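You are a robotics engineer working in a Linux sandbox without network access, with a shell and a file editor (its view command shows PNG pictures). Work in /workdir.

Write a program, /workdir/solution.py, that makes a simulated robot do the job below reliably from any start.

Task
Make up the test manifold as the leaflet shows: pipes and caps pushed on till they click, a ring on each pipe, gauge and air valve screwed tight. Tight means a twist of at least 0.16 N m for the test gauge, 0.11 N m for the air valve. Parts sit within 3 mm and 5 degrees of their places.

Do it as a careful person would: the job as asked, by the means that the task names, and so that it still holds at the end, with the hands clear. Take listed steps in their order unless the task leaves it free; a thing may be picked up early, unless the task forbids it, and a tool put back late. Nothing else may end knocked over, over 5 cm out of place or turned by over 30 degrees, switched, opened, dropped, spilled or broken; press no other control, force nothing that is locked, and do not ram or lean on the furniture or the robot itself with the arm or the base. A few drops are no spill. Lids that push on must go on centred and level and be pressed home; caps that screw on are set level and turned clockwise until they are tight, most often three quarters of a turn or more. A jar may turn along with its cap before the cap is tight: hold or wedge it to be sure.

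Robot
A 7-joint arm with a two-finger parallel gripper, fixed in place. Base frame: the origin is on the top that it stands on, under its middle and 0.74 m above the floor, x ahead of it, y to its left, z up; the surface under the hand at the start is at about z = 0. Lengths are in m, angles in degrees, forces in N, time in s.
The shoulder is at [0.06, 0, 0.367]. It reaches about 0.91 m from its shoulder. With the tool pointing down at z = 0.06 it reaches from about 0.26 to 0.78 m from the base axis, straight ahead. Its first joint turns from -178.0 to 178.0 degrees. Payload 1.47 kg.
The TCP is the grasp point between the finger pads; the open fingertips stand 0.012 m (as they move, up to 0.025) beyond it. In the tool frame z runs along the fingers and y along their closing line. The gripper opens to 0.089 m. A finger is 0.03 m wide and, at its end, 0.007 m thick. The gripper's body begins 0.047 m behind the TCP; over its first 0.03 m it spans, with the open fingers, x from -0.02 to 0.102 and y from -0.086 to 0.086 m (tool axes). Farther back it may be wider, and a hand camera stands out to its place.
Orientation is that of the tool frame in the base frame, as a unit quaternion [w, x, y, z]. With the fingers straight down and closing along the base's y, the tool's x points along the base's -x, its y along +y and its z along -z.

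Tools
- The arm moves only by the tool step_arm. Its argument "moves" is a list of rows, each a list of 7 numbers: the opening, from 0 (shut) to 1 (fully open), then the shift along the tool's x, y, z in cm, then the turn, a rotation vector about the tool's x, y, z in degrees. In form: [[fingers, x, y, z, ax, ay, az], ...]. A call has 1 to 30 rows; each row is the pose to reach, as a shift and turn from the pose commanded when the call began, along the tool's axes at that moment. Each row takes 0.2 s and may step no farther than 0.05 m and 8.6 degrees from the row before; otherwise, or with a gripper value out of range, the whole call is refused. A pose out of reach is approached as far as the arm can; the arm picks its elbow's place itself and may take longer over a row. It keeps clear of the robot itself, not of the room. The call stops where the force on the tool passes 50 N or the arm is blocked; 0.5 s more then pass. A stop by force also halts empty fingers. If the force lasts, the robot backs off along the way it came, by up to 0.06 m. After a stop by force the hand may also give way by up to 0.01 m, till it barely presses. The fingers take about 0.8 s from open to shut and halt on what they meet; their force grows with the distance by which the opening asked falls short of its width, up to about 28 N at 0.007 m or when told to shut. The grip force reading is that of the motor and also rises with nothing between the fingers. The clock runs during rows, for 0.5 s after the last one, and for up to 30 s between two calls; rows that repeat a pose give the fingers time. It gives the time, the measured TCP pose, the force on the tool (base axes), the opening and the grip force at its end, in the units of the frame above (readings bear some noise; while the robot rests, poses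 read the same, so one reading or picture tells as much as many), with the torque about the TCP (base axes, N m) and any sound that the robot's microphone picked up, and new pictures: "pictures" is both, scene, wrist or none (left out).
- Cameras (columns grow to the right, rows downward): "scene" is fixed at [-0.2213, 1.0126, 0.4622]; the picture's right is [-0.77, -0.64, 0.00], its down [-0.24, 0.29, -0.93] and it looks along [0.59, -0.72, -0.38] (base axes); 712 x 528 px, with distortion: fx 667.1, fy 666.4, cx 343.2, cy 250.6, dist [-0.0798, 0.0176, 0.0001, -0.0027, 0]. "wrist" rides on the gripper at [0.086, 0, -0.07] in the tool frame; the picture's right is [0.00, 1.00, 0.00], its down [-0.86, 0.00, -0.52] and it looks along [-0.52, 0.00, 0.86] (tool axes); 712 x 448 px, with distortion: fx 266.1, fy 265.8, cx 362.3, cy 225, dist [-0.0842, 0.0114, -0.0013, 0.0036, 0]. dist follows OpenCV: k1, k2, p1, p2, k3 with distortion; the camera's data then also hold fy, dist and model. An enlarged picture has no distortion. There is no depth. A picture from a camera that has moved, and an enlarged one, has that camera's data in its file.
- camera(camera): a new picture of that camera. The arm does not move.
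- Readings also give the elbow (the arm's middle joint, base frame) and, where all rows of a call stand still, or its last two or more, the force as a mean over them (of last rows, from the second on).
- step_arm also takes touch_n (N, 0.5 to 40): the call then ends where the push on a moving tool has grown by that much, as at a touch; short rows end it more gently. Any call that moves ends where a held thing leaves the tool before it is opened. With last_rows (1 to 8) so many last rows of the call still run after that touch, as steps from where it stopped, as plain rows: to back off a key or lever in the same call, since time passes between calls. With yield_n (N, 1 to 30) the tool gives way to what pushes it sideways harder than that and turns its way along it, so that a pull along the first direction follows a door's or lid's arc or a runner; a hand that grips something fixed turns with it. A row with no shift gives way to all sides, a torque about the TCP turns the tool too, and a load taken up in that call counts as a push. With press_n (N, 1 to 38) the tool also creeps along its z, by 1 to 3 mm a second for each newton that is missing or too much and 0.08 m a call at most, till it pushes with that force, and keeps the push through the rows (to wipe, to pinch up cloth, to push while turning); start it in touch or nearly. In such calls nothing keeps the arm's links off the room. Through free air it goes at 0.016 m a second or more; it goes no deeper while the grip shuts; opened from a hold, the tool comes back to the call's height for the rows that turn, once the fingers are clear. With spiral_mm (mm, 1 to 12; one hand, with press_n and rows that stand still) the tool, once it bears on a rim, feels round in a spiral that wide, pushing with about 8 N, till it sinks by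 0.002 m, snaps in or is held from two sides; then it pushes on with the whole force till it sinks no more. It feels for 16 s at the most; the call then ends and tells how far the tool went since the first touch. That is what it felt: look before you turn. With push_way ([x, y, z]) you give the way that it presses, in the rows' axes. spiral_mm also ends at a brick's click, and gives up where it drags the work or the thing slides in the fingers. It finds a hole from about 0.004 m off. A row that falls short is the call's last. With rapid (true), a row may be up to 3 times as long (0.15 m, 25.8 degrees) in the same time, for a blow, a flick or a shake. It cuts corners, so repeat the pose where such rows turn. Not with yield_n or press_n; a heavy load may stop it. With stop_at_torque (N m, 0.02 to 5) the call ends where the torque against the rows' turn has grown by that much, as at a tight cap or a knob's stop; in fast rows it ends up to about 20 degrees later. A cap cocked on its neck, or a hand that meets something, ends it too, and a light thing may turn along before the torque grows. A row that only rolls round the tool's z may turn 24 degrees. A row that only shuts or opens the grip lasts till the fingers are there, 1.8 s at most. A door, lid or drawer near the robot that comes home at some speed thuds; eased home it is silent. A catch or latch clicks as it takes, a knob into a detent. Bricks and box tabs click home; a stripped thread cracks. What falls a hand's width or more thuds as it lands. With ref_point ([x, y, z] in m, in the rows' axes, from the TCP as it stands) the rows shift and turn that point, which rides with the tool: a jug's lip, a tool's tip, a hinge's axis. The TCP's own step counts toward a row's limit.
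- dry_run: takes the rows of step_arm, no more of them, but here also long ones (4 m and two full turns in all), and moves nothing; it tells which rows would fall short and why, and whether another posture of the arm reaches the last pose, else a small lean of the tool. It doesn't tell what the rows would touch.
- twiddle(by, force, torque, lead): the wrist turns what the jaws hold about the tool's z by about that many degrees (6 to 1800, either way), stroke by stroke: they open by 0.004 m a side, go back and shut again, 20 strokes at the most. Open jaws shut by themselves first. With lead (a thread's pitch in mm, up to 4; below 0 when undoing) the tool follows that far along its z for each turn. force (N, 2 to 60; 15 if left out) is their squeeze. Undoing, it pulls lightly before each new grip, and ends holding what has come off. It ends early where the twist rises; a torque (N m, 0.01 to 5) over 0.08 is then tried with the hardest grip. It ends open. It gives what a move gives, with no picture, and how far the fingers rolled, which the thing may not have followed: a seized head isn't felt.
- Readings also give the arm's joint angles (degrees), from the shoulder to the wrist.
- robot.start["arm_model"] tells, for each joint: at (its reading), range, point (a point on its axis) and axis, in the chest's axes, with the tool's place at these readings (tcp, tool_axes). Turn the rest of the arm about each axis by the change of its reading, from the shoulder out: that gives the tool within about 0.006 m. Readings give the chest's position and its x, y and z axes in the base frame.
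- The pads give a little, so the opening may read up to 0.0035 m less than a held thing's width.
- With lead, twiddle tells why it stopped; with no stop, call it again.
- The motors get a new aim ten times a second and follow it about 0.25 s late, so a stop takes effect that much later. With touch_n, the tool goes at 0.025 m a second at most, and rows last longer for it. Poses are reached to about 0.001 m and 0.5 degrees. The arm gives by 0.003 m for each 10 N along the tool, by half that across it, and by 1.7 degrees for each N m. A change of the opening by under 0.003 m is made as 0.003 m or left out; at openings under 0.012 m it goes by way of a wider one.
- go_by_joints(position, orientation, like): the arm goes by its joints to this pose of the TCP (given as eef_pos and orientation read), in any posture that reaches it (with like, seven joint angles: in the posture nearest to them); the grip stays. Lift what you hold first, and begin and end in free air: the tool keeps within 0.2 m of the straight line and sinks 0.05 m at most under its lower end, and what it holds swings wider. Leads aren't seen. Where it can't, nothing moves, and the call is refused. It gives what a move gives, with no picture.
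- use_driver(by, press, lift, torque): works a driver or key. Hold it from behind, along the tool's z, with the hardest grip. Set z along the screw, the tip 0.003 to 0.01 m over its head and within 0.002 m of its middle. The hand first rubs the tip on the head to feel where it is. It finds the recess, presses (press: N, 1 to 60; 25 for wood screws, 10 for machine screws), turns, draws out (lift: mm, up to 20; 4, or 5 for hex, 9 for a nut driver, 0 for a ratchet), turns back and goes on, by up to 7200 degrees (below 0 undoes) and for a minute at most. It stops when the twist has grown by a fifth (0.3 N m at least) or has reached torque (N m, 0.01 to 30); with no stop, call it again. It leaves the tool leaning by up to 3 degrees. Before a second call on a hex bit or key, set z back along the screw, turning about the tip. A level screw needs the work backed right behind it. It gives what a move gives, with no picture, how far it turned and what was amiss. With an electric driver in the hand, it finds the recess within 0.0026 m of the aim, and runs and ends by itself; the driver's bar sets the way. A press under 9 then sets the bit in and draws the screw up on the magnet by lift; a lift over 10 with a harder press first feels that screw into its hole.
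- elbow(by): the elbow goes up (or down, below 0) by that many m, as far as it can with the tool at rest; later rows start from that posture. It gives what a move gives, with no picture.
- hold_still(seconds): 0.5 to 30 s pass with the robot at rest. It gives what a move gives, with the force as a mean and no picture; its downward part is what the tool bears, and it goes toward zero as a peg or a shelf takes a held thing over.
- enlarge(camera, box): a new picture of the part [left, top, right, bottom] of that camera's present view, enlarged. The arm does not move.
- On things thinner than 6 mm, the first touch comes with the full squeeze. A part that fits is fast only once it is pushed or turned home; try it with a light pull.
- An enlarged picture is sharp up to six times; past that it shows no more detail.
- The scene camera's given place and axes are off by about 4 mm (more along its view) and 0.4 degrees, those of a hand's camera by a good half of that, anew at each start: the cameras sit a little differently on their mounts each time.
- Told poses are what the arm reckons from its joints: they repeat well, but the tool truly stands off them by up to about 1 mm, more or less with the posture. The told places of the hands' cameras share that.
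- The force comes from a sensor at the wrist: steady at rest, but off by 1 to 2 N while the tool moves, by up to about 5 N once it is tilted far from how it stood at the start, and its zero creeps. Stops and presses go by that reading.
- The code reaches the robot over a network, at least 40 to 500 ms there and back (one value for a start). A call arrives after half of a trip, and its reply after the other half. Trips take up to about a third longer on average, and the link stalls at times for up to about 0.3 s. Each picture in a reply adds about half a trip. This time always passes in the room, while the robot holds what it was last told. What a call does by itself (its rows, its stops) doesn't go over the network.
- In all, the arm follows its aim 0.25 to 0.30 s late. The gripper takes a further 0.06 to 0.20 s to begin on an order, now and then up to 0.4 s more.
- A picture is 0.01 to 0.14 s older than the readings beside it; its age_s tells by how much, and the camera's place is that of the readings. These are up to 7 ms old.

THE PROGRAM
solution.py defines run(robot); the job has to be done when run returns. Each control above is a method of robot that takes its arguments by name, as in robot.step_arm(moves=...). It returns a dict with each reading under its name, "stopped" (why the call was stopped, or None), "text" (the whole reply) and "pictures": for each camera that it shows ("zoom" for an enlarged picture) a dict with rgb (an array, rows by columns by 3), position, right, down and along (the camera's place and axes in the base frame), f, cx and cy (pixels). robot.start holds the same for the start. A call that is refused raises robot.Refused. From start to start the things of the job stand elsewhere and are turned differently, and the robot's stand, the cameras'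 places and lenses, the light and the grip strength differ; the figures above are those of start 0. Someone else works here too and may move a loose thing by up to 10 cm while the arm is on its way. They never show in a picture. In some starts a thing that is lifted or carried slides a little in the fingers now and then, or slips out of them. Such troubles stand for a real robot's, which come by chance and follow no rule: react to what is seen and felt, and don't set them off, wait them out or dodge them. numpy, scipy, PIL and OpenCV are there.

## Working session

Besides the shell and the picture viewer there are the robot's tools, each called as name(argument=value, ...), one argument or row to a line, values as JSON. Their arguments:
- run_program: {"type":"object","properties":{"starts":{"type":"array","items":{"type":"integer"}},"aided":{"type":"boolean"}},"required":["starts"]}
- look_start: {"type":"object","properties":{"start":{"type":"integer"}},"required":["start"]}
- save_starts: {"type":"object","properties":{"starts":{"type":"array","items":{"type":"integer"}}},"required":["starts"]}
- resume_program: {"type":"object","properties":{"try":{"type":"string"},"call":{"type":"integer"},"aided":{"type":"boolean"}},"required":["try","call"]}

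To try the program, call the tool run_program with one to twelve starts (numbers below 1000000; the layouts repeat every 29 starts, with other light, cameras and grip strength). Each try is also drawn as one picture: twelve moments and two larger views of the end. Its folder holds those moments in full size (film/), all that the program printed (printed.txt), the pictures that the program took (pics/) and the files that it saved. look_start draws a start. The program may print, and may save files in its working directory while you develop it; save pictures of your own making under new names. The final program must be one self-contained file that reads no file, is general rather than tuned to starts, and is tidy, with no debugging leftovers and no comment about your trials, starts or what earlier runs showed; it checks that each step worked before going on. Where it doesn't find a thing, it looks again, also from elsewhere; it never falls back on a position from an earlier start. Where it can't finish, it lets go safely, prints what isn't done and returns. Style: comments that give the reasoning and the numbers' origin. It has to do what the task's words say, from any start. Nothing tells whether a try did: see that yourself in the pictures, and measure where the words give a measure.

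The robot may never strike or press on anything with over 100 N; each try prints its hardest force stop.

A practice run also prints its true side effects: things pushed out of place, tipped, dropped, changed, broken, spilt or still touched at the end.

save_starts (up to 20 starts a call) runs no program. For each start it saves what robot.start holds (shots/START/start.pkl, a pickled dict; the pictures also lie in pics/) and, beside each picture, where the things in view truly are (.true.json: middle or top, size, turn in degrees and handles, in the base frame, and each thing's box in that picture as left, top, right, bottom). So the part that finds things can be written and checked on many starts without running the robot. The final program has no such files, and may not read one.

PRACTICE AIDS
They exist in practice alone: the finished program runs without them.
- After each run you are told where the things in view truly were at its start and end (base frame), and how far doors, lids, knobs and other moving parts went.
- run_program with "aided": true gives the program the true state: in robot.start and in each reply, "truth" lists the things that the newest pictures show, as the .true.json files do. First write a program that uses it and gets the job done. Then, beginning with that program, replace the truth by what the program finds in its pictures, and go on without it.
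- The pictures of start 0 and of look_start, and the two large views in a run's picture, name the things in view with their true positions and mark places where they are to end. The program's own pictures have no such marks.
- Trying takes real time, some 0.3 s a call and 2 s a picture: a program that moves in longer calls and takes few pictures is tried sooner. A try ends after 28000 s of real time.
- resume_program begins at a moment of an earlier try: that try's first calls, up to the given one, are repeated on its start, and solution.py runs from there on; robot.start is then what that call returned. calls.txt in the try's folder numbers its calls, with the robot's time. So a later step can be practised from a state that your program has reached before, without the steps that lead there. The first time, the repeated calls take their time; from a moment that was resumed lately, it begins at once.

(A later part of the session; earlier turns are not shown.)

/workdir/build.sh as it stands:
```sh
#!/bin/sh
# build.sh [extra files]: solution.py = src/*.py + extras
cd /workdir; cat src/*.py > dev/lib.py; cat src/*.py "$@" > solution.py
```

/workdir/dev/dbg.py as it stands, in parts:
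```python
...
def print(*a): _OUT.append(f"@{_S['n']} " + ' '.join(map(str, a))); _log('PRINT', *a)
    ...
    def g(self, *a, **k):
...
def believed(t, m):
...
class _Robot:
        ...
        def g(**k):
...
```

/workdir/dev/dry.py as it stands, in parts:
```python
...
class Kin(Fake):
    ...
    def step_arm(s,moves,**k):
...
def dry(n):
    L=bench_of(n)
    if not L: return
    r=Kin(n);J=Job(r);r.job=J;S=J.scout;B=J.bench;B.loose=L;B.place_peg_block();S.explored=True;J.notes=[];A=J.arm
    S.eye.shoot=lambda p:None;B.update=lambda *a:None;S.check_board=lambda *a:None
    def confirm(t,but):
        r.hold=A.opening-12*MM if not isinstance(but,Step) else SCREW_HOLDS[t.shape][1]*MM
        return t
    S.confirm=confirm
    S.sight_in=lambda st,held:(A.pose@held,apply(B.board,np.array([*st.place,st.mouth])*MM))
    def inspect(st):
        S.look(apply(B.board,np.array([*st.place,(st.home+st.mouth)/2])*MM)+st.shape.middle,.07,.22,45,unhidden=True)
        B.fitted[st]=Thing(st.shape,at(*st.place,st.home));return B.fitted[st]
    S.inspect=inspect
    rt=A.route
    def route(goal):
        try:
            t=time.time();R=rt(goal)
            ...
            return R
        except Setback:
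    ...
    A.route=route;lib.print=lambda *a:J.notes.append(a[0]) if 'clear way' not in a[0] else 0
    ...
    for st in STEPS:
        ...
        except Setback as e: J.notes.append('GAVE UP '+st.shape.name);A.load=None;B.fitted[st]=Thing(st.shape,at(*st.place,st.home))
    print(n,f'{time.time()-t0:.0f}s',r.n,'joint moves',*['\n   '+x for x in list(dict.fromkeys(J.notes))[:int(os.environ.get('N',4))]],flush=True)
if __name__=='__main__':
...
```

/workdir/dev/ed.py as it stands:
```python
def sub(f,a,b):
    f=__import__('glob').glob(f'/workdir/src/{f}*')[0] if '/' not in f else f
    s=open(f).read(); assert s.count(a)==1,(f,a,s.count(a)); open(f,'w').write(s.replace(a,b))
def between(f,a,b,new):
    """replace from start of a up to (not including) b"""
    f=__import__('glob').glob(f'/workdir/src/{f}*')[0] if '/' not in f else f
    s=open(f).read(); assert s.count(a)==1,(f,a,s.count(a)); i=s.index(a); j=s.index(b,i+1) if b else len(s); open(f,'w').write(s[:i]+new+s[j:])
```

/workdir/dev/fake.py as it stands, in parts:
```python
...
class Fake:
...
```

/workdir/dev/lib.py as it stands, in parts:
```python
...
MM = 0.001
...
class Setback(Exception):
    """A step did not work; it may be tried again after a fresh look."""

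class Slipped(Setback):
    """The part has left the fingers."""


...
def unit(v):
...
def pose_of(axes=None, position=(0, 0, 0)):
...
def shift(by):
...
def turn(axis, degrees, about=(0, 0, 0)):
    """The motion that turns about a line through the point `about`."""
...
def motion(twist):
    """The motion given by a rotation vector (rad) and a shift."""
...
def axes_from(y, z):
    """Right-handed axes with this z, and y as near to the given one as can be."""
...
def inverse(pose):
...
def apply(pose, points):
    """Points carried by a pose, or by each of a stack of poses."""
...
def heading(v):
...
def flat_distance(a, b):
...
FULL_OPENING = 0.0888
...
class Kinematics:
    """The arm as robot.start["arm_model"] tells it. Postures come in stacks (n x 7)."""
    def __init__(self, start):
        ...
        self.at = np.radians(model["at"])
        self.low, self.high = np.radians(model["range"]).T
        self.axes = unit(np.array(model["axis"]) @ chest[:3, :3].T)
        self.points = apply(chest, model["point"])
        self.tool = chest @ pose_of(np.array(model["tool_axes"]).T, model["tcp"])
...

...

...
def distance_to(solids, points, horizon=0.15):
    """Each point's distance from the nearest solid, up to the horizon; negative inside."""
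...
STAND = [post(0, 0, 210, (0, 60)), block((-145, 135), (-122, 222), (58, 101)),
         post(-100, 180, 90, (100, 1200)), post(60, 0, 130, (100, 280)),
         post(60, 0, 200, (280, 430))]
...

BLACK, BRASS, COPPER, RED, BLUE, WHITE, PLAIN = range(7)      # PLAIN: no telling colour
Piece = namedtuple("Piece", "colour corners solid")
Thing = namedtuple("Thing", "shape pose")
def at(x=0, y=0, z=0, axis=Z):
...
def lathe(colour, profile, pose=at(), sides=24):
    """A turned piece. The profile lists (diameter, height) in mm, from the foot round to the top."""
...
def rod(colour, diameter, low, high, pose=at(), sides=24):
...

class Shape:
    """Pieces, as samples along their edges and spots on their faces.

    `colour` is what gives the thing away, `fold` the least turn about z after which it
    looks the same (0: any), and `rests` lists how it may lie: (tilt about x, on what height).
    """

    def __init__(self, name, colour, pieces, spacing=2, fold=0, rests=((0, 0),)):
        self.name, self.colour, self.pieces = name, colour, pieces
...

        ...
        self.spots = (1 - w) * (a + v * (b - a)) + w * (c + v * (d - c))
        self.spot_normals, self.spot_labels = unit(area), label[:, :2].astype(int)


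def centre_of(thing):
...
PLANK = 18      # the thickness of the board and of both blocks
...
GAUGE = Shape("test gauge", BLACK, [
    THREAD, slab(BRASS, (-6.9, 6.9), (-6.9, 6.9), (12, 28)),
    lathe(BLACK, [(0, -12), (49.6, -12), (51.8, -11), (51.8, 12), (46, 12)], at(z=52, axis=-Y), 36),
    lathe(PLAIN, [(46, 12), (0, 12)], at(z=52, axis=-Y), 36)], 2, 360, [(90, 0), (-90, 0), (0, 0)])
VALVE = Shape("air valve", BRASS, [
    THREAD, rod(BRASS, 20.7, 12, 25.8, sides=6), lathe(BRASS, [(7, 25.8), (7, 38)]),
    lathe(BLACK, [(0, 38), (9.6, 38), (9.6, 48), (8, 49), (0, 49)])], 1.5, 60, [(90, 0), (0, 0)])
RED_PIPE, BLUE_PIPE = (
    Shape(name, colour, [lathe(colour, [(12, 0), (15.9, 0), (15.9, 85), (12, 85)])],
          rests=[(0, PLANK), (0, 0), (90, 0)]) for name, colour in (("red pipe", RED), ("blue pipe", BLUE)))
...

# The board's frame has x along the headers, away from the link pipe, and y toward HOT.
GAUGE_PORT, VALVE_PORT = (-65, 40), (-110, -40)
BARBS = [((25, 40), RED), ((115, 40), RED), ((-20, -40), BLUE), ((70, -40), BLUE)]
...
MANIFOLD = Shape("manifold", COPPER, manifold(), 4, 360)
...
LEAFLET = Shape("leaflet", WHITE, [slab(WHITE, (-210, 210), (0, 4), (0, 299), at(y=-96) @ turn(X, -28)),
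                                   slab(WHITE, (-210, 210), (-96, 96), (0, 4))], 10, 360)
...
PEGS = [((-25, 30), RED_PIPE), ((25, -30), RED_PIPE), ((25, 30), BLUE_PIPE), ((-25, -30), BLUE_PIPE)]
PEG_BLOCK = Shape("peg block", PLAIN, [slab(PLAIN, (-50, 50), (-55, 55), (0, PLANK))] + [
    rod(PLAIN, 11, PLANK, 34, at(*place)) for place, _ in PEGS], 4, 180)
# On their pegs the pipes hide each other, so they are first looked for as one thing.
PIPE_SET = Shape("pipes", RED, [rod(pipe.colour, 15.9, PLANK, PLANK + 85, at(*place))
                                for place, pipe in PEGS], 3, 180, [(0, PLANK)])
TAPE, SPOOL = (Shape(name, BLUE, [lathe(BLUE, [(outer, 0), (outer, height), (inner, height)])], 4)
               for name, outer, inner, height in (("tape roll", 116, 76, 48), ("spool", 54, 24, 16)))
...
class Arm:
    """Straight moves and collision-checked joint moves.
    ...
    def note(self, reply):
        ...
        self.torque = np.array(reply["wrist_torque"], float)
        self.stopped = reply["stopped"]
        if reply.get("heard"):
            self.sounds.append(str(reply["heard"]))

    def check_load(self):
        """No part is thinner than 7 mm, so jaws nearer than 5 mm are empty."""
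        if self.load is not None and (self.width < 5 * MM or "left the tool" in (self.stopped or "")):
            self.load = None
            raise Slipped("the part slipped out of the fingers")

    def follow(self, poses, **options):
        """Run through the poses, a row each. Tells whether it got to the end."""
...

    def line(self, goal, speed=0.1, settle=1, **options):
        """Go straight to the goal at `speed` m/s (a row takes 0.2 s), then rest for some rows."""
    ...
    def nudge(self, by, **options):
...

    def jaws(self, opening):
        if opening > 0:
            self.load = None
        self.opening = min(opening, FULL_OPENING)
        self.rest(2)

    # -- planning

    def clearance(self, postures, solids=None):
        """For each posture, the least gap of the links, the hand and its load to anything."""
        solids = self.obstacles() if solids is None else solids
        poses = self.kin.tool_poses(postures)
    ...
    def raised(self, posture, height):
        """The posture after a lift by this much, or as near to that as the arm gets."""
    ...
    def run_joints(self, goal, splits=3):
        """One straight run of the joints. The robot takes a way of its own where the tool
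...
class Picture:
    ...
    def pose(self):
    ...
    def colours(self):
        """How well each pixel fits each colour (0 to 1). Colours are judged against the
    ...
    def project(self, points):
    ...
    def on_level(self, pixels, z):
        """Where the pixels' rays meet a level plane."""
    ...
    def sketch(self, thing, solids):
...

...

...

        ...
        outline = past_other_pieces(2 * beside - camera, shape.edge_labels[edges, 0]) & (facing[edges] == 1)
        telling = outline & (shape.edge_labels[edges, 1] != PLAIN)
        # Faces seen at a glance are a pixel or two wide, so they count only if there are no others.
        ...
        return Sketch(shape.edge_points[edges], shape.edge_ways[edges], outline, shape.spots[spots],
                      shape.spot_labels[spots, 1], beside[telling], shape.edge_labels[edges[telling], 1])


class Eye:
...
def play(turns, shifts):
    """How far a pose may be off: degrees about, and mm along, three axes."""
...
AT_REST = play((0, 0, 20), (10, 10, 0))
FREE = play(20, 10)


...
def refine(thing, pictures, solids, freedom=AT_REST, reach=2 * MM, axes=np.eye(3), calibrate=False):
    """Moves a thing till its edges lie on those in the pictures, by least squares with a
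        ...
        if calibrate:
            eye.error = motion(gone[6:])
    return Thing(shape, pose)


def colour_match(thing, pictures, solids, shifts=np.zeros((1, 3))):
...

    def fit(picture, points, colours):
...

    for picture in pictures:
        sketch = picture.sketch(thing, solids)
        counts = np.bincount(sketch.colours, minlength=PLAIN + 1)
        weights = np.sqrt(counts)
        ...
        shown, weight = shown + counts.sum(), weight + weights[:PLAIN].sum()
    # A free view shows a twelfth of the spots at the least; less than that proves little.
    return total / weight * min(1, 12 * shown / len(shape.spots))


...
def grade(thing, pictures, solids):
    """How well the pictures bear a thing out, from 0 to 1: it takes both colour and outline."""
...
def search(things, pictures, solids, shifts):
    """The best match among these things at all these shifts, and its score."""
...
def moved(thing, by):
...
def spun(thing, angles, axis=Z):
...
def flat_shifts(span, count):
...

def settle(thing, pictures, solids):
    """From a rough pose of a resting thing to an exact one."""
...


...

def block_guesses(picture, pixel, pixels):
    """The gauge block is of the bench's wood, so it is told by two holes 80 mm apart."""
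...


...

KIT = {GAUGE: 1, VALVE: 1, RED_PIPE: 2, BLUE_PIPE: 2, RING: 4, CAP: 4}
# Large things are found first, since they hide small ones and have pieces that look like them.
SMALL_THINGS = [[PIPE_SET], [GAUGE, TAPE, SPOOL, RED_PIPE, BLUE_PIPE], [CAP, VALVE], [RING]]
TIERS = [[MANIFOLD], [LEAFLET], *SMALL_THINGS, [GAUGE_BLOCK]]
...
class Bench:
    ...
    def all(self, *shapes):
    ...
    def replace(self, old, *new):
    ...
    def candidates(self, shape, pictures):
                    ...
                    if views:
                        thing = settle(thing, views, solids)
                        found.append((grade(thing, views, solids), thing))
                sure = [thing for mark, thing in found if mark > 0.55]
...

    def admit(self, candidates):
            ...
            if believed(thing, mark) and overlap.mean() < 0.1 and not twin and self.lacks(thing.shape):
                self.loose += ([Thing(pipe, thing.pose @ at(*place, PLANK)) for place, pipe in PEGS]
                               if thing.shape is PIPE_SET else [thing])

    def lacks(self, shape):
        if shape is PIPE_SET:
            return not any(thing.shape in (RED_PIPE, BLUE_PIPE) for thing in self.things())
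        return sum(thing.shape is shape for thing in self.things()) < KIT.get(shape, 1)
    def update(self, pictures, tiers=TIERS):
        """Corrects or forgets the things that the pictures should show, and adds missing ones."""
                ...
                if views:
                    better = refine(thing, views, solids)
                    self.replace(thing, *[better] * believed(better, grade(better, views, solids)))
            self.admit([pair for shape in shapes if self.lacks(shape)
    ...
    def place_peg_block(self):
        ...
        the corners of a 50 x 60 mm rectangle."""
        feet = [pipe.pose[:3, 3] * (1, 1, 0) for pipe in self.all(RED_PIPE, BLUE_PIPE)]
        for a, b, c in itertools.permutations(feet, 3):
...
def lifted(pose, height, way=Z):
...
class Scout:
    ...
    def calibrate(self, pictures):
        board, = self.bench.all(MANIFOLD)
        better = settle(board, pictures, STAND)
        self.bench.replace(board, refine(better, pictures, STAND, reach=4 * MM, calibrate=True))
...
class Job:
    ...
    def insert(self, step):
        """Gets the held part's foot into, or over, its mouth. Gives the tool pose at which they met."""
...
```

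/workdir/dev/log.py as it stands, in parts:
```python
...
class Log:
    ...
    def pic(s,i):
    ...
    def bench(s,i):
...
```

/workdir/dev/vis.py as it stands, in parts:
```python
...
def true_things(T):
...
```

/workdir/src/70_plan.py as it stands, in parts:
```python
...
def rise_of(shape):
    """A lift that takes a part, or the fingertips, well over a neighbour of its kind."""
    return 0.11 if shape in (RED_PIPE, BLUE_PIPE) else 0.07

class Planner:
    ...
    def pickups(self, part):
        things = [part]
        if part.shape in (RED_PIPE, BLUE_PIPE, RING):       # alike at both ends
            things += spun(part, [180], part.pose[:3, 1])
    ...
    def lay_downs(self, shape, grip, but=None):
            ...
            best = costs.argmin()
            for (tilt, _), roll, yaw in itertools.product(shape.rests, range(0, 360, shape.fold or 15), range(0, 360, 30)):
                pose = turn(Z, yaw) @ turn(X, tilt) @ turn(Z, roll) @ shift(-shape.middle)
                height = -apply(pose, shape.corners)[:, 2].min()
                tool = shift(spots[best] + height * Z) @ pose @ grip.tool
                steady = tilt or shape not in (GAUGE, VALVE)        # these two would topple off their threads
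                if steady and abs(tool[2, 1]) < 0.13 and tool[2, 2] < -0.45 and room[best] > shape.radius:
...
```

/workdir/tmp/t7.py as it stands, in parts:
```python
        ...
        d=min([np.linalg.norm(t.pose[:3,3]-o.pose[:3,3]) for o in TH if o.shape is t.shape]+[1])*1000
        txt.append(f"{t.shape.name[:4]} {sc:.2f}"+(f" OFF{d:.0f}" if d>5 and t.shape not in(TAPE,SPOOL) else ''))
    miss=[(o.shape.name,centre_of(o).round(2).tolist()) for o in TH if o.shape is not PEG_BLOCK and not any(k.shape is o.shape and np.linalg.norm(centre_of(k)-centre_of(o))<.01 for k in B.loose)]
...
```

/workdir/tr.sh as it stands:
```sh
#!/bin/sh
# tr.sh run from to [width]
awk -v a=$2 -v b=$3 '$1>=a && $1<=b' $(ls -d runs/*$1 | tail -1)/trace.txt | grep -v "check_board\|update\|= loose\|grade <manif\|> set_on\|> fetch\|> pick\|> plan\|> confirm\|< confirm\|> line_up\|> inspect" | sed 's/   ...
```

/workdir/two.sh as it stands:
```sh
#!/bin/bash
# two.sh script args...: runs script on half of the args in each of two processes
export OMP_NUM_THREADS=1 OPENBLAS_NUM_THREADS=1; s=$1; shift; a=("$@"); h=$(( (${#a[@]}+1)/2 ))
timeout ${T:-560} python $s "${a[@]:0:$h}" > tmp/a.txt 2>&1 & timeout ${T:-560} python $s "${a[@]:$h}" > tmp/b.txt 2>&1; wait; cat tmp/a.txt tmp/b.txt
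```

```bash
cd /workdir && export OMP_NUM_THREADS=1 OPENBLAS_NUM_THREADS=1; ./tr.sh 016_start7 311 322 150 | grep -v "2r\|pic"; ./tr.sh 016_start7 350 354 150; grep -n "^35[5-7]" runs/016_start7/calls.txt | cut -c1-400; grep -h "REFUSED\|OTHERPOST" runs/016*/trace.txt | cut -c1-200; grep -c "> press_home" runs/016*/trace.txt | grep -v ":0"; for r in 0 2 4 6 7 8 16 18; do grep -B1 -h "2r \[ *0.\(36\|84\) " <(awk '/> screw/{f=1} /> inspect/{f=0} f' runs/016_start$r/trace.txt) | grep "4r \[ *0. *-\?0. *2.\]" | sed 's/.*Tz/Tz/' | tr '\n' ' '; echo; done; grep -h "spiral" runs/016_start2/trace.txt | head -2 | cut -c1-700
```

```text
311 . J[ 52 -11 4 144 1 43 -1] [272.7 323.1 240.7] F [ 0.2 -0.3 -0.3] Tz 0.01 w 0.0 
313 > look [292. 360.4 60.5] 0.080 0.250 20
314 . J[ 58 9 -1 120 0 63 0] [296. 366.4 236.4] F [ 0.5 -0.3 0. ] Tz -0.03 w 0.0 
316 < plan ((1.399 P[291.9 360.1 93. ]z[ 0. -0. -1.]x21 G16 [ 0. 0. 1000.]) None)
318 . J[ 59 3 -2 136 0 41 37] [291.4 359.9 203.1] F [ 0.5 -0.4 -0.3] Tz 0.0 w 28.1 
320 grade <blue pipe [291.9 360.4 18. ] tilt0.0 yaw14.0> 0.88
321 . 3r [ 0.32 -0. -8.35] [292.2 360.3 203. ] F [ 0.1 -0.2 0. ] Tz 0.0 w 28.1 
322 . 7r [ 0.32 11. 0. ] {'touch_n': 5} [291.8 360.7 93.2] F [ 0.3 -0.3 -0.1] Tz 0.0 w 28.1 
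350 . pic 50 [218, 36, 506, 217]
350 < plan ((1.955 P[372.4 697.2 30.2]z[ 0.22 0.14 -0.97]x32 G20 [ 0. 0. 1000.]) None)
351 . 2r [0.36 0. 0. ] [353. 660.5 175.8] F [ 0.1 -0. -0.1] Tz 0.0 w 32.9 
352 . J[71 73 -8 43 -2 52 38] [372.3 697.1 100.1] F [-0.1 0.4 -0.1] Tz 0.0 w 32.9 
353 . 2r [ 0.36 0.01 -0. ] [372.2 697. 100.1] F [-0.2 0.2 0.1] Tz -0.01 w 32.9 
354 . pic 51 [303, 206, 422, 281]
354 grade <ring [368.6 694.6 0. ] tilt0.0 yaw-11.4> 0.77
355:355 726.8 s step_arm
356:356 729.2 s step_arm
357:357 730.7 s step_arm
  32   59.1   . J[  11    2  -26  158 -109  -53   26] OTHERPOSTURE  [320.9 166.7 250. ] F [ 0.3 -0.2 -0.4] Tz 0.01 w 88.8   
  53  121.8    REFUSED go_by_joints it found no way there; nothing moved
  54  123.7    REFUSED go_by_joints it found no way there; nothing moved
 147  326.8    REFUSED go_by_joints it found no way there; nothing moved
 169  367.0    REFUSED go_by_joints it found no way there; nothing moved
  17   25.8    . J[  2  -3  19 109   1  71  -1] OTHERPOSTURE  [506.8 175.4 398.1] F [0.1 0.1 0.1] Tz -0.01 w 88.8   
  32   53.0   . J[ 14   1  21 124   8  75  18] OTHERPOSTURE  [348.9 231.7 267.6] F [ 0.3  0.2 -0.2] Tz 0.01 w 88.8   
  47  107.3    REFUSED go_by_joints it found no way there; nothing moved
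  48  109.2    REFUSED go_by_joints it found no way there; nothing moved
 157  341.1    REFUSED go_by_joints it found no way there; nothing moved
  40   90.3    . J[ -1   1 -29 140   0  52   0] OTHERPOSTURE  [ 367.3 -180.   187.6] F [-0.3  0.5  0.3] Tz 0.01 w 88.8   
 172  395.3     REFUSED go_by_joints it found no way there; nothing moved
 172  395.3     REFUSED go_by_joints it found no way there; nothing moved
 172  395.3     REFUSED go_by_joints it found no way there; nothing moved
 173  397.4     REFUSED go_by_joints it found no way there; nothing moved
 173  397.4     REFUSED go_by_joints it found no way there; nothing moved
 194  427.7     REFUSED go_by_joints it found no way there; nothing moved
  22   46.3    . J[  3   1  21 105   0  71   0] OTHERPOSTURE  [512.4 200.6 398.5] F [-0.1  0.7 -0.1] Tz 0.01 w 88.8   
 248  586.6    . J[ -19    1  -18  139    0   40 -112] OTHERPOSTURE  [ 389.7 -245.8  199.7] F [-0.1  0.6 -0.4] Tz -0.01 w 16.0   
  34   61.5   . J[ 23   1 -21 154  84   5 -85] OTHERPOSTURE  [449.4 -38.2 157.1] F [ 0.7 -0.6 -0.3] Tz 0.04 w 88.8   
  34   48.2   . J[ 21   1 -19 153  85   5 -87] OTHERPOSTURE  [450.7 -40.1 157.7] F [-0.2 -0.8  1.4] Tz 0.05 w 88.9   
  52  112.2    REFUSED go_by_joints it found no way there; nothing moved
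 399  785.8    . J[ -4  -3  16 145   1  50  -1] OTHERPOSTURE  [383.6  66.3 179.8] F [-0.4 -0.2 -0.4] Tz -0.01 w 32.3   
 309  648.9    . J[ 59  -7  -2 135  -1  52 -65] OTHERPOSTURE  [287.6 345.  267.9] F [0.6 0.3 0.2] Tz 0.0 w 0.0 STOP the held thing left the tool HEARD thud 
  16   34.8    REFUSED go_by_joints it found no way there; nothing moved
  33   61.8   . J[  7   1 -15 154 -83   4  84] OTHERPOSTURE  [450.3  -5.1 156.9] F [-0.1  0.  -0.3] Tz 0.02 w 88.8   
  27   56.6   . J[-26   0 -24 155 -85   4  86] OTHERPOSTURE  [ 348.  -254.6  156. ] F [ 0.   0.4 -0.2] Tz -0.02 w 88.8   
runs/016_start0/trace.txt:1
runs/016_start18/trace.txt:2
runs/016_start2/trace.txt:1
runs/016_start4/trace.txt:1
Tz 0.26 w 24.0    Tz 0.17 w 18.0    
Tz 0.27 w 23.9    Tz 0.19 w 18.3    
Tz 0.27 w 24.0    Tz 0.18 w 18.4    
Tz 0.25 w 24.0    Tz 0.17 w 18.0    
Tz 0.25 w 24.1    Tz 0.18 w 18.1    
Tz 0.26 w 23.9    Tz 0.17 w 18.1    
Tz 0.23 w 24.1    Tz 0.17 w 18.1    
Tz 0.26 w 24.1    Tz 0.17 w 17.9    
 376  729.6    . 2r [0. 0. 0.] {'press_n': 8, 'spiral_mm': 4} [284.7 148.8 120.3] F [ 0.5 -0.9  5.5] Tz 0.11 w 20.0   TEXT : 27.3|joint angles: [33.8, -9.3, -0.3, 170.4, -1.3, 17.8, -71.0]|elbow: [0.0639, 0.002, 0.665]|joints allow a turn about the tool's z of: [270.0, -110.0]|the tool went since the first touch: [-0.0055, -0.0056, 0.0001]|chest position: [0.0002, 0.0001, 0.3669]|chest axes: [[1.0, 0.0, 0.0001], [0.0, 1.0, 0.0], [-0.0001, 0.0, 1.0]]
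 384  750.5    . 2r [0. 0. 0.] {'press_n': 8, 'spiral_mm': 4} [284.6 148.7 120.3] F [ 0.5 -0.3  4.4] Tz 0.0 w 20.0 STOP stopped in row 2: it sank and bears again, or is held from two sides  TEXT ow a turn about the tool's z of: [270.0, -110.0]|the tool went since the first touch: [-0.0034, -0.003, -0.0731]|chest position: [0.0002, 0.0001, 0.3669]|chest axes: [[1.0, 0.0, 0.0], [0.0, 1.0, 0.0], [0.0, 0.0, 1.0]]|stopped in row 2: it sank and bears again, or is held from two sides; the commanded pose is now the measured one
```

```bash
cd /workdir
cat > dev/e7.py <<'E'

def run(robot):
    arm = Arm(robot, lambda: STAND)
    print(np.degrees(arm.kin.low), np.degrees(arm.kin.high))
    arm.nudge(0.1*Z)
    q = np.radians([71, 73, -8, 43, -2, 52, 38])
    arm.run_joints(arm.raised(q, .3)); arm.jaws(.033); arm.run_joints(arm.raised(q, .04)); arm.run_joints(q)
    arm.line(turn(Z, -13.8, (.3686,.6946,0)) @ arm.aim)
    steps = [inverse(arm.aim) @ lifted(arm.aim, -.0175*k) for k in (1,2,3,3.5,3.5)]
    r = robot.step_arm(moves=[[.36, *(s[:3,3]*100), 0,0,0] for s in steps], touch_n=5)
    print(r['text']); print(list(r))
    print(' '*2000)
E
./build.sh dev/e7.py
```

```text
(no output)
```

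run_program(
  starts=[7],
  aided=true,
)

```text
start 7: the program ran to its end; ended at 16 s after 7 calls; force stops 0; side effects: none; picture: runs/017_start7/film.png
truly, at the start (base frame, m): black crimp ring middle [0.421, 0.443, 0.004], turned -47.0 degrees; black crimp ring middle [0.369, 0.694, 0.004], turned 28.0 degrees; black crimp ring middle [0.091, 0.559, 0.004], turned 2.0 degrees; black crimp ring middle [0.114, 0.459, 0.004], turned 90.0 degrees; blue pipe stub middle [0.235, 0.6, 0.061], turned -103.0 degrees; blue pipe stub middle [0.283, 0.537, 0.061], turned -103.0 degrees; red pipe stub middle [0.224, 0.551, 0.061], turned -103.0 degrees; red pipe stub middle [0.294, 0.586, 0.061], turned -103.0 degrees; push-fit cap middle [0.345, -0.069, 0.014], turned 15.0 degrees; push-fit cap middle [0.186, 0.267, 0.014], turned -9.0 degrees; push-fit cap middle [0.451, 0.046, 0.014], turned 35.0 degrees; test gauge middle [0.327, 0.094, 0.039], turned -89.0 degrees; air valve middle [0.295, -0.034, 0.009], turned 167.0 degrees; peg block middle [0.259, 0.569, 0.017], turned -103.0 degrees; manifold board middle [0.3, 0.32, 0.041], turned -90.0 degrees
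truly, at the end (base frame, m): black crimp ring middle [0.421, 0.443, 0.004], turned -47.0 degrees; black crimp ring middle [0.369, 0.694, 0.004], turned 28.0 degrees; black crimp ring middle [0.091, 0.559, 0.004], turned 2.0 degrees; black crimp ring middle [0.114, 0.459, 0.004], turned 90.0 degrees; blue pipe stub middle [0.235, 0.6, 0.061], turned -103.0 degrees; blue pipe stub middle [0.283, 0.537, 0.061], turned -103.0 degrees; red pipe stub middle [0.224, 0.551, 0.061], turned -103.0 degrees; red pipe stub middle [0.294, 0.586, 0.061], turned -103.0 degrees; push-fit cap middle [0.345, -0.069, 0.014], turned 15.0 degrees; push-fit cap middle [0.186, 0.267, 0.014], turned -9.0 degrees; push-fit cap middle [0.451, 0.046, 0.014], turned 35.0 degrees; test gauge middle [0.327, 0.094, 0.039], turned -89.0 degrees; air valve middle [0.295, -0.034, 0.009], turned 167.0 degrees; peg block middle [0.259, 0.569, 0.017], turned -103.0 degrees; blue tape roll middle [0.59, 0.77, 0.024], turned -90.0 degrees; manifold board middle [0.3, 0.32, 0.041], turned -90.0 degrees
m is stretched; short by 0.018 m and 0.0 degrees)
joints allow a turn about the tool's z of: [120.0, -230.0]
chest position: [0.0, 0.0001, 0.367]
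chest axes: [[1.0, 0.0, 0.0], [0.0, 1.0, 0.0], [0.0, 0.0, 1.0]]
['stopped', 'text', 'time', 'eef_pos', 'orientation', 'contact_force', 'wrist_torque', 'grip_width', 'grasp_force', 'joint angles', 'elbow', 'out of reach, approached as far as the arm can', "joints allow a turn about the tool's z of", 'chest position', 'chest axes', 'truth', 'pictures']
```

```bash
cd /workdir && head -c 1400 runs/017_start7/printed.txt; export OMP_NUM_THREADS=1 OPENBLAS_NUM_THREADS=1; ./build.sh dev/dbg.py; python - <<'E'
import sys,re; sys.path.insert(0,'dev')
from log import *
k=Kinematics(Fake(7).start)
print((k.points*1000).round())
Q=[]
for f in glob.glob('runs/01[3-6]*/trace.txt'):
    Q+=[np.array(m.split(),float) for m in re.findall(r'\. J\[(.*?)\]',open(f).read())]
Q=np.array(Q);print(len(Q),Q.min(0),Q.max(0));print(Q[np.argsort(Q[:,3])[:8]])
E
```

```text
[-175. -116. -175.   -3. -175.  -95. -175.] [175. 118. 175. 181. 175. 178. 175.]
time: 16.3
eef_pos: [0.3764, 0.6943, 0.0675]
orientation: [-0.023, 0.978, 0.161, 0.131]
contact_force: [0.2, 0.0, 0.2]
wrist_torque: [0.01, 0.06, 0.02]
grip_width: 0.0333
grasp_force: 0.1
joint angles: [70.8, 86.0, -10.4, 23.8, -1.8, 60.6, 52.9]
elbow: [0.1659, 0.2761, 0.336]
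out of reach, approached as far as the arm can: row 3 (row 3: the arm is stretched; short by 0.018 m and 0.0 degrees)
joints allow a turn about the tool's z of: [120.0, -230.0]
chest position: [0.0, 0.0001, 0.367]
chest axes: [[1.0, 0.0, 0.0], [0.0, 1.0, 0.0], [0.0, 0.0, 1.0]]
['stopped', 'text', 'time', 'eef_pos', 'orientation', 'contact_force', 'wrist_torque', 'grip_width', 'grasp_force', 'joint angles', 'elbow', 'out of reach, approached as far as the arm can', "joints allow a turn about the tool's z of", 'chest position', 'chest axes', 'truth', 'pictures']
                                                                                                                                                                                                                                                                                                                                                                                                                                                                                           [[ 60.   0. 367.]
 [ 60.   0. 367.]
 [ 58. -36. 658.]
 [ 55.  16. 664.]
 [ 38. 362. 605.]
 [ 38. 362. 605.]
 [ 34. 438. 508.]]
1923 [-145.  -78.  -94.   34. -168.  -87. -164.] [106.  78. 118. 172. 161. 143. 170.]
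[[103.  59. -38.  34.  -8. 143. 132.]
 [-60.  67.  -2.  34.   2.  91.   0.]
 [ 61.  62.   2.  34.  -2.  96.   0.]
 [ 48.  48.   2.  36.  -2.  93.   1.]
 [ 61.  61.   2.  37.  -2.  94.   0.]
 [-18.  46.   4.  39.  -4.  92.   1.]
 [-17.  46.   0.  39.   0.  92.   0.]
 [-17.  46.   1.  39.  -1.  92.   0.]]
```

```bash
cd /workdir && export OMP_NUM_THREADS=1 OPENBLAS_NUM_THREADS=1; python - <<'E'
import sys,re; sys.path.insert(0,'dev')
from log import *
for r in ('016_start5','016_start3','015_start3'):
    L=Log(r)
    for i in range(11,18):
        t=[t for t in L.P[i]['truth'] or [] if t['name']=='test gauge'];g=L.bench(i+1).all(GAUGE)
        print(r,i,L.P[i]['n'],t and (t[0]['centre'],t[0]['yaw'],t[0]['tilt']),g and ((centre_of(g[0])*1000).round(1),round(heading(g[0].pose[:3,0]),1)),round(L.P[i]['width'],4))
E
grep -h INHAND runs/01[456]*start[357]/trace.txt | awk '{$1=$1};1' | cut -d' ' -f4- | grep -E "true-prior \[[^]]*([2-9]\.|[0-9][0-9]\.)|tilt ([2-9]|[0-9][0-9])" | cut -c1-110
```

```text
016_start5 11 43 ([0.311, -0.385, 0.012], -70.0, 90) (array([ 311.2, -385.1,   12. ]), -70.1) 0.0888
016_start5 12 47 ([0.311, -0.385, 0.012], -70.0, 90) (array([453.3, 212.1,  12. ]), 0.0) 0.064
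016_start5 13 62 ([0.456, 0.212, 0.012], -10.0, 90) (array([454.4, 212.4,  12. ]), -1.7) 0.0637
016_start5 14 66 ([0.456, 0.212, 0.012], -10.0, 90) [] 0.0637
016_start5 15 74 ([0.512, -0.04, 0.134], -142.0, 8) [] 0.0515
016_start5 16 76 ([0.514, -0.039, 0.134], -142.0, 8) [] 0.0515
016_start5 17 82 ([0.519, -0.035, 0.133], -141.0, 15) [] 0.0504
016_start3 11 43 ([0.256, -0.176, 0.012], 134.0, 90) (array([ 256.4, -176. ,   12. ]), 133.7) 0.0888
016_start3 12 47 ([0.256, -0.176, 0.012], 134.0, 90) (array([366.8, 254.6,  12. ]), -0.0) 0.064
016_start3 13 62 ([0.37, 0.256, 0.012], -8.0, 90) (array([367.1, 256.9,  12. ]), -0.6) 0.0645
016_start3 14 66 ([0.37, 0.256, 0.012], -8.0, 90) [] 0.0645
016_start3 15 74 ([0.511, 0.031, 0.133], -142.0, 4) [] 0.0517
016_start3 16 76 ([0.514, 0.034, 0.134], -142.0, 4) [] 0.0517
016_start3 17 86 ([0.513, 0.032, 0.101], -142.0, 0) [] 0.0636
015_start3 11 45 ([0.256, -0.176, 0.012], 134.0, 90) (array([ 256.6, -175.9,   12. ]), 133.7) 0.0888
015_start3 12 49 ([0.256, -0.176, 0.012], 134.0, 90) (array([367.4, 254.5,  12. ]), -0.0) 0.064
015_start3 13 64 ([0.368, 0.254, 0.012], 2.0, 90) (array([366.7, 254.8,  12. ]), 2.2) 0.0636
015_start3 14 70 ([0.368, 0.254, 0.012], 2.0, 90) [] 0.0636
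015_start3 15 83 ([0.512, 0.031, 0.133], -142.0, 0) [] 0.0521
015_start3 16 93 ([0.512, 0.032, 0.101], -142.0, 0) [] 0.064
015_start3 17 94 ([0.512, 0.032, 0.101], -142.0, 0) [] 0.064
cap true-prior [-0.3 0.7 -3.4] true-fit [ 2.7 -1.4 -2.8] tilt 0 fit 0 pic 84
cap true-prior [ 1.8 -1.6 -2.6] true-fit [ 1.6 -1.5 -2.6] tilt 0 fit 0 pic 85
test gauge true-prior [-1.2 -1.5 -1. ] true-fit [ 0.6 2.1 -0.3] tilt 4 fit 0 pic 15
test gauge true-prior [1.2 1.8 0.3] true-fit [0.9 1.9 0.4] tilt 4 fit 0 pic 16
test gauge true-prior [-1.2 -1.3 -0.1] true-fit [0.3 0.9 0.3] tilt 8 fit 0 pic 15
test gauge true-prior [0.3 0.6 0.6] true-fit [1.3 0.8 0.3] tilt 8 fit 0 pic 16
test gauge true-prior [0.3 0.9 2.2] true-fit [ 3. -0.7 0.7] tilt 15 fit 2 pic 17
test gauge true-prior [ 2.2 -0.6 0.4] true-fit [ 3.8 -0.1 0.1] tilt 13 fit 0 pic 18
```

```bash
cd /workdir && export OMP_NUM_THREADS=1 OPENBLAS_NUM_THREADS=1; grep -h "< plan\|INHAND test\|< sight_in\|< inspect <test" runs/016_start2/trace.txt | head -7 | cut -c1-170; awk '/> screw \[test/{f=1} /> inspect/{f=0} f' runs/016_start2/trace.txt | grep -c .;  awk '/> screw \[test/{f=1} /> inspect/{f=0} f' runs/016_start2/trace.txt | grep "stop_at\|grade\| 2. *\]" | sed 's/  */ /g; s/{.*}//' | cut -c1-110 | tail -22
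```

```text
  42   92.1   < plan ((1.980 P[ 364.1 -159.4   28.5]z[-0.14 -0.69 -0.71]x-102 G52 [   0.    0. 1000.]) None) cpu4
  55  117.6     < sight_in (P[291.5 335.9  94.4]z[-0. -0.  1.]x-97 [290.  335.2  69.9]) cpu0
  55  117.6     INHAND test gauge true-prior [ 0.1  0.7 -1. ] true-fit [-1.4  0.2 -0.3] tilt 0 fit 0 pic 13
  66  130.0   < inspect <test gauge [-65.1  39.9  63.1] tilt0.0 yaw-7.3> cpu1
 123  269.1   < inspect <test gauge [-65.   40.1  58.3] tilt0.0 yaw-13.9> cpu1
 128  275.6   < plan ((3.808 P[ 203.5 -154.9   28.1]z[-0.75  0.43 -0.5 ]x151 G21 [   0.    0. 1000.]) None) cpu2
 141  300.3     < sight_in (P[209.4 380.4  95. ]z[ 0. -0.  1.]x150 [209.7 380.6  70. ]) cpu0
57
 70 135.1 grade <test gauge [289.5 335.1 63.1] tilt0.0 yaw-97.2> 0.98
 75 149.5 . 26r [ 0. 0.05 137.4 ]  [289.6 334.7 131. ] F [ 0.3 -2.3 0.9] Tz 0.03 w 23.9 
 80 166.6 . 30r [ 0. 0.07 177.7 ]  [289.5 334.8 130.8] F [0. 0.4 0.2] Tz 0.03 w 23.9 
 81 167.8 . 3r [0. 0. 0.]  [289.5 334.8 130.8] F [0.1 0.3 0.2] Tz -0.02 w 23.9 
 86 185.1 . 30r [ 0. 0.07 179.5 ]  [289.6 334.7 130. ] F [0.4 0.4 0.2] Tz 0.02 w 23.9 
 87 186.2 . 3r [ 0. 0. -0.]  [289.6 334.7 130. ] F [0.4 0.4 0.1] Tz -0.01 w 23.9 
 92 203.1 . 30r [ 0. 0.07 174.19]  [289.7 334.7 129.3] F [ 0.5 -2. 1.2] Tz 0.05 w 23.9 
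 93 204.5 . 4r [0. 0. 5.81]  [289.7 334.6 129.3] F [ 0.7 -2.4 1.1] Tz 0.04 w 23.9 
 98 222.0 . 30r [ 0. 0.07 174.19]  [289.6 334.8 129.1] F [0.1 0.5 0.2] Tz 0.04 w 23.9 
 99 223.4 . 4r [0. 0. 5.81]  [289.5 334.8 129.1] F [0.1 0.5 0. ] Tz 0.01 w 23.9 
 104 242.1 . 30r [ 0. 0.07 179.9 ]  [289.5 334.6 128. ] F [ 0.2 -0.3 -0.1] Tz 0.02 w 23.9 
 105 243.2 . 3r [0. 0. 0.]  [289.5 334.6 128. ] F [ 0.3 -0.1 0. ] Tz -0.02 w 23.9 
 110 253.1 . 30r [ 0. 0.07 174.19]  [289.4 334.8 127.7] F [ 0.1 0.2 -0.2] Tz -0.1 w 23.9 STOP stopped in row 9
 111 254.5 . 4r [0. 0. 2.] [289.4 334.8 127.7] F [ 0.7 0. -0.1] Tz 0.15 w 23.9 
 112 255.9 . 4r [0. 0. 2.] [289.4 334.8 127.7] F [ 0.6 0.2 -0.3] Tz 0.15 w 23.9 
 113 257.2 . 4r [0. 0. 2.] [289.4 334.9 127.7] F [ 0.5 0.3 -0.1] Tz 0.17 w 23.9 
 114 258.6 . 4r [0. 0. 2.] [289.4 334.9 127.7] F [ 0.3 0.2 -0.2] Tz 0.18 w 23.9 
 115 260.0 . 4r [0. 0. 2.] [289.4 334.9 127.7] F [0.4 0.3 0. ] Tz 0.21 w 23.9 
 116 261.4 . 4r [0. 0. 2.] [289.4 334.9 127.7] F [ 0.5 0.2 -0.2] Tz 0.22 w 23.9 
 117 262.7 . 4r [0. 0. 2.] [289.4 334.9 127.7] F [ 0.5 -0.1 -0. ] Tz 0.27 w 23.9 
```

```bash
cd /workdir && export OMP_NUM_THREADS=1 OPENBLAS_NUM_THREADS=1; cp -r src tmp/src_016; PYTHONPATH=dev python - <<'E'
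from ed import *
# --- arm
sub('20','''        self.low, self.high = np.radians(model["range"]).T
''','''        self.low, self.high = np.radians(model["range"]).T
        self.low[3] = np.radians(22)        # straight moves count the arm as stretched at 24
''')
sub('40','''        self.stopped = reply["stopped"]
''','''        self.stopped = reply["stopped"] or ("out of reach" if "out of reach" in reply["text"] else "")
''')
between('40','''    def check_load''','''    def follow''','''    def check_load(self):
        """Jaws that have got to the opening asked, give or take 2 mm, are empty."""
        if self.load is not None and (self.width < self.opening + 2 * MM or "left the tool" in self.stopped):
            self.load = None
            raise Setback("the part slipped out of the fingers")

''')
between('40','''    def jaws''','''    # -- planning''','''    def jaws(self, opening):
        self.load, self.opening = None, min(opening, FULL_OPENING)
        self.rest(2)

    def squeeze(self, width):
        """Grips with full force, and tells whether a thing of about this width is held (the pads
        give by up to 3.5 mm). Jaws told to shut would flick a slipping part away."""
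        self.jaws(width - 8 * MM)
        return abs(self.width - width) < 4.5 * MM

''')
between('00','''class Slipped''',None,'')
# --- shapes
sub('35','''BLACK, BRASS, COPPER, RED, BLUE, WHITE, PLAIN = range(7)      # PLAIN: no telling colour''',
'''# PLAIN is none of the colours before it; SHINY may look like any of them.
BLACK, BRASS, COPPER, RED, BLUE, WHITE, PLAIN, SHINY = range(8)''')
sub('35','''`rests` lists how it may lie: (tilt about x, on what height).''','''`rests` lists the turns in which it lies still on the bench.''')
sub('35','''rests=((0, 0),)):''','''rests=(UPRIGHT,)):''')
sub('35','''class Shape:''','''UPRIGHT, LYING = at(), turn(X, 90)


class Shape:''')
sub('35','''        self.spot_normals, self.spot_labels = unit(area), label[:, :2].astype(int)
''','''        self.spot_normals, self.spot_labels = unit(area), label[:, :2].astype(int)
        self.heart = self.spots[self.spot_labels[:, 1] == self.colour].mean(0)
''')
sub('35','''36)], 2, 360, [(90, 0), (-90, 0), (0, 0)])''','''36)], 2, 360,
    [LYING, turn(X, -90), UPRIGHT, turn(Y, 67), turn(Y, -67)])      # the last two: on its rim and stem''')
sub('35','''1.5, 60, [(90, 0), (0, 0)])''','''1.5, 60, [LYING, UPRIGHT])''')
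between('35','''RED_PIPE, BLUE_PIPE = (''','''
# The board's frame''','''PIPES = RED_PIPE, BLUE_PIPE = [
    Shape(name, colour, [lathe(colour, [(12, 0), (15.9, 0), (15.9, 85), (12, 85)])], 2, 0, [UPRIGHT, LYING])
    for name, colour in (("red pipe", RED), ("blue pipe", BLUE))]
RING = Shape("ring", BLACK, [lathe(BLACK, [(17.4, 8.4), (17.4, 0), (20.4, 0), (20.4, 8.4)]),
                             lathe(SHINY, [(20.4, 8.4), (17.4, 8.4)])], 1.2, 0, [UPRIGHT, LYING])
CAP = Shape("cap", BRASS, [lathe(BRASS, [(21, 3.3), (24.5, 3.3), (24.5, 23), (20.4, 27), (0, 27)]),
                           lathe(PLAIN, [(0, 0), (21, 0), (21, 3.3)])], 1.5, 0, [UPRIGHT, LYING, turn(X, 180)])
''')
sub('35','''for place, pipe in PEGS], 3, 180, [(0, PLANK)])''','''for place, pipe in PEGS], 3, 180)''')
sub('35','''rod(pipe.colour, 15.9, PLANK, PLANK + 85, at(*place))''','''rod(pipe.colour, 15.9, 0, 85, at(*place))''')
# --- fit
sub('55','''FREE = play(20, 10)
''','''ANY_WAY = play(10, 5)
''')
sub('55','''            eye.error = motion(gone[6:])
''','''            eye.error = motion(gone[6:])
    if not shape.fold:      # a round thing's spin cannot be seen, so it stays as it was
        pose = pose_of(axes_from(thing.pose[:3, 1], pose[:3, 2]), pose[:3, 3])
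''')
between('55','''    for picture in pictures:
        sketch = picture.sketch(thing, solids)
        counts''','''    # A free view''','''    shares = np.bincount(shape.spot_labels[:, 1], minlength=SHINY)[:PLAIN] / len(shape.spots)
    for picture in pictures:
        sketch = picture.sketch(thing, solids)
        counts = np.bincount(sketch.colours, minlength=SHINY)
        weights = np.sqrt(counts[:PLAIN])
        for colour in np.flatnonzero(weights):
            total += weights[colour] * fit(picture, sketch.spots[sketch.colours == colour], colour)
        on_plain = fit(picture, sketch.spots[sketch.colours == PLAIN], shape.colour)
        total -= weights.sum() * (fit(picture, sketch.beside, sketch.not_colours)
                                  + on_plain * counts[PLAIN] / max(counts.sum(), 1))
        # A colour that is out of sight counts against the pose, with half of its usual weight.
        weight += np.maximum(weights, np.sqrt(shares * counts.sum()) / 2).sum()
        shown += counts.sum()
''')
between('55','''def settle''','''def block_guesses''','''def best_graded(things, pictures, solids):
    return max(((grade(thing, pictures, solids), thing) for thing in things), key=lambda pair: pair[0])


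def settle(thing, pictures, solids):
    """From a rough pose of a resting thing to an exact one, with its grade."""
    step = thing.shape.spacing
    upright_and_round = not thing.shape.fold and abs(thing.pose[2, 2]) > 0.99
    things = spun(thing, [0] if upright_and_round else range(-9, 10, 3))
    found, _ = search(things, pictures, solids, flat_shifts(3 * step, 13))
    return best_graded([refine(start, pictures, solids, reach=step) for start in (thing, found)], pictures, solids)


def guesses(shape, picture, pixel, solids):
    """For each way that a shape may rest, on the bench or on a plank, its best pose at a
    patch of its colour. The plank under standing pipes need not be known."""
    for rest, level in itertools.product(shape.rests, (0, PLANK * MM)):
        thing = Thing(shape, rest @ shift(-shape.heart))
        place, = picture.on_level(pixel[None], level - apply(thing.pose, shape.corners)[:, 2].min())
        on_plank = shape in KIT and distance_to(solids, place * (1, 1, 0) + level / 2 * Z) < 0
        on_pegs = shape in (PIPE_SET, *PIPES) and rest is UPRIGHT
        if (on_plank or on_pegs) if level else shape is not PIPE_SET:
            headings = range(0, max(shape.fold, 1) if abs(rest[2, 2]) > 0.99 else 360, 15)
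            thing, score = search([moved(thing, shift(place) @ turn(Z, angle)) for angle in headings], [picture],
                                  solids, flat_shifts(0.55 * shape.radius, 21 if shape.radius > 0.07 else 11))
            if score > 0.3:
                yield thing


''')
sub('50','''        telling = outline & (shape.edge_labels[edges, 1] != PLAIN)''','''        colours = np.where(shape.edge_labels[edges, 1] == SHINY, shape.colour, shape.edge_labels[edges, 1])
        telling = outline & (colours != PLAIN)''')
sub('50','''beside[telling], shape.edge_labels[edges[telling], 1])''','''beside[telling], colours[telling])''')
# --- bench
sub('60','''KIT = {GAUGE: 1, VALVE: 1, RED_PIPE: 2, BLUE_PIPE: 2, RING: 4, CAP: 4}
''','')
sub('35','''
# The board's frame has''','''KIT = {GAUGE: 1, VALVE: 1, RED_PIPE: 2, BLUE_PIPE: 2, RING: 4, CAP: 4}

# The board's frame has''')
sub('60','''                        thing = settle(thing, views, solids)
                        found.append((grade(thing, views, solids), thing))''','''                        found.append(settle(thing, views, solids))''')
sub('60','''thing.pose @ at(*place, PLANK))''','''thing.pose @ at(*place))''')
sub('60','''thing.shape in (RED_PIPE, BLUE_PIPE) for''','''thing.shape in PIPES for''')
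sub('60','''self.all(RED_PIPE, BLUE_PIPE)]''','''self.all(*PIPES)]''')
sub('60','''                    better = refine(thing, views, solids)
                    self.replace(thing, *[better] * believed(better, grade(better, views, solids)))''','''                    mark, better = measure(thing, views, solids)
                    self.replace(thing, *[better] * believed(better, mark))''')
sub('55','''def block_guesses''','''def measure(thing, pictures, solids):
    """A known thing's present pose, with its grade. Gauge and valve may have turned any way."""
    shape, pose = thing
    starts = [thing]
    if shape in (GAUGE, VALVE):
        starts += guesses(shape, pictures[0], pictures[0].project(apply(pose, shape.heart)), solids)
    return max((settle(start, pictures, solids) for start in starts), key=lambda pair: pair[0])


def block_guesses''')
sub('80','''        better = settle(board, pictures, STAND)''','''        _, better = settle(board, pictures, STAND)''')
# --- planner
s=open('src/70_plan.py').read().replace('in (RED_PIPE, BLUE_PIPE, RING)','in (*PIPES, RING)').replace('in (RED_PIPE, BLUE_PIPE)','in PIPES');open('src/70_plan.py','w').write(s)
sub('70','''for (tilt, _), roll, yaw in''','''for rest, roll, yaw in''')
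sub('70','''turn(Z, yaw) @ turn(X, tilt) @ turn(Z, roll)''','''turn(Z, yaw) @ rest @ turn(Z, roll)''')
sub('70','''steady = tilt or shape not in (GAUGE, VALVE)        # these two would topple off their threads''','''steady = height < 15 * MM or shape in PIPES''')
E
./build.sh dev/dbg.py; cat > dev/det.py <<'E'
"""det.py run...: redo the survey detection and the close looks on logged pictures, compare with truth"""
from log import *
import time,re,collections
def truth(P):
    T=[]
    for p in P: T+=[t for t in p['truth'] or [] if 'centre' in t]
    return true_things(T)
for r in sys.argv[1:]:
    L=Log(r.replace('s','_start'));tr=open(L.dir+'/trace.txt').read()
    seg=tr[tr.index('> survey 0'):];seg=seg[:seg.index('> calibrate')];I=list(map(int,re.findall(r'\. pic (\d+)',seg)))
    first=int(re.search(r'\. pic (\d+)',tr[tr.index('> complete'):])[1])
    pics=[L.pic(i) for i in I];L.pic(first);B=L.bench(first);B.loose=B.all(MANIFOLD);TH=truth(L.P[:first]);C=[];oc=B.candidates
    def cand(s,p): x=oc(s,p);C.extend(x);return x
    B.candidates=cand;t0=time.time();B.update(pics,TIERS[1:]);txt=[]
    near=lambda t,T:min([np.linalg.norm(t.pose[:3,3]-o.pose[:3,3]) for o in T if o.shape is t.shape]+[1])*1000
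    for t in B.loose:
        sc=([m for m,x in C if x is t]+[1])[0];d=near(t,TH)
        if t.shape in(TAPE,SPOOL,PEG_BLOCK): d=0
        if sc<.5 and t.shape is not LEAFLET or d>(12 if t.shape is LEAFLET else 4): txt.append(f"{t.shape.name[:7]} {sc:.2f}"+(f" OFF{d:.0f}" if d>4 else ''))
    miss=[(o.shape.name,centre_of(o).round(2).tolist()) for o in TH if near(o,B.loose)>15]
    W=[(round(float(m),2),x.shape.name) for m,x in C if x.shape in KIT and min([flat_distance(centre_of(x),centre_of(o)) for o in TH if o.shape is x.shape]+[1])>.03]
    print(r,f'{time.time()-t0:.0f}s',len(B.loose),txt,'MISS',miss,'WRONG',sorted(W)[::-1][:3],flush=True)
E
T=570 ./two.sh dev/det.py 016s0 016s1 016s2 016s3 016s4 016s5 016s6 016s7 016s8 016s9 016s16 016s18
```

```text
016s0 49s 20 ['ring 0.48'] MISS [] WRONG [(0.38, 'ring'), (0.37, 'ring'), (0.3, 'cap')]
016s1 50s 20 ['test ga 0.61 OFF98'] MISS [('test gauge', [0.35, -0.48, 0.01])] WRONG [(0.39, 'ring'), (0.35, 'ring'), (0.33, 'ring')]
016s2 48s 20 ['ring 0.49', 'ring 0.47'] MISS [] WRONG [(0.3, 'cap'), (0.27, 'ring'), (0.26, 'cap')]
016s3 78s 20 ['gauge b 0.49'] MISS [] WRONG [(0.44, 'ring'), (0.41, 'ring'), (0.4, 'ring')]
016s4 99s 20 ['ring 0.62 OFF91', 'ring 0.46'] MISS [('ring', [0.29, 0.28, 0.0])] WRONG [(0.62, 'ring'), (0.45, 'ring'), (0.41, 'ring')]
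016s5 117s 20 ['red pip 0.37', 'ring 0.49', 'ring 0.49', 'ring 0.47', 'ring 0.46'] MISS [] WRONG [(0.45, 'ring'), (0.39, 'ring'), (0.37, 'cap')]
016s6 100s 20 [] MISS [] WRONG [(0.41, 'ring'), (0.34, 'test gauge'), (0.31, 'test gauge')]
016s7 66s 20 ['spool 0.48', 'ring 0.42'] MISS [] WRONG [(0.35, 'air valve'), (0.32, 'air valve'), (0.28, 'ring')]
016s8 52s 20 ['leaflet 0.49 OFF18', 'ring 0.58 OFF722'] MISS [('ring', [0.75, 0.25, 0.0]), ('leaflet', [0.64, -0.2, 0.13])] WRONG [(0.58, 'ring'), (0.52, 'ring'), (0.52, 'ring')]
016s9 89s 20 ['ring 0.47'] MISS [] WRONG [(0.34, 'cap'), (0.34, 'cap'), (0.33, 'ring')]
016s16 46s 20 [] MISS [] WRONG [(0.52, 'ring'), (0.43, 'ring'), (0.35, 'cap')]
016s18 52s 20 ['ring 0.45'] MISS [] WRONG [(0.38, 'ring'), (0.35, 'ring'), (0.29, 'ring')]
```

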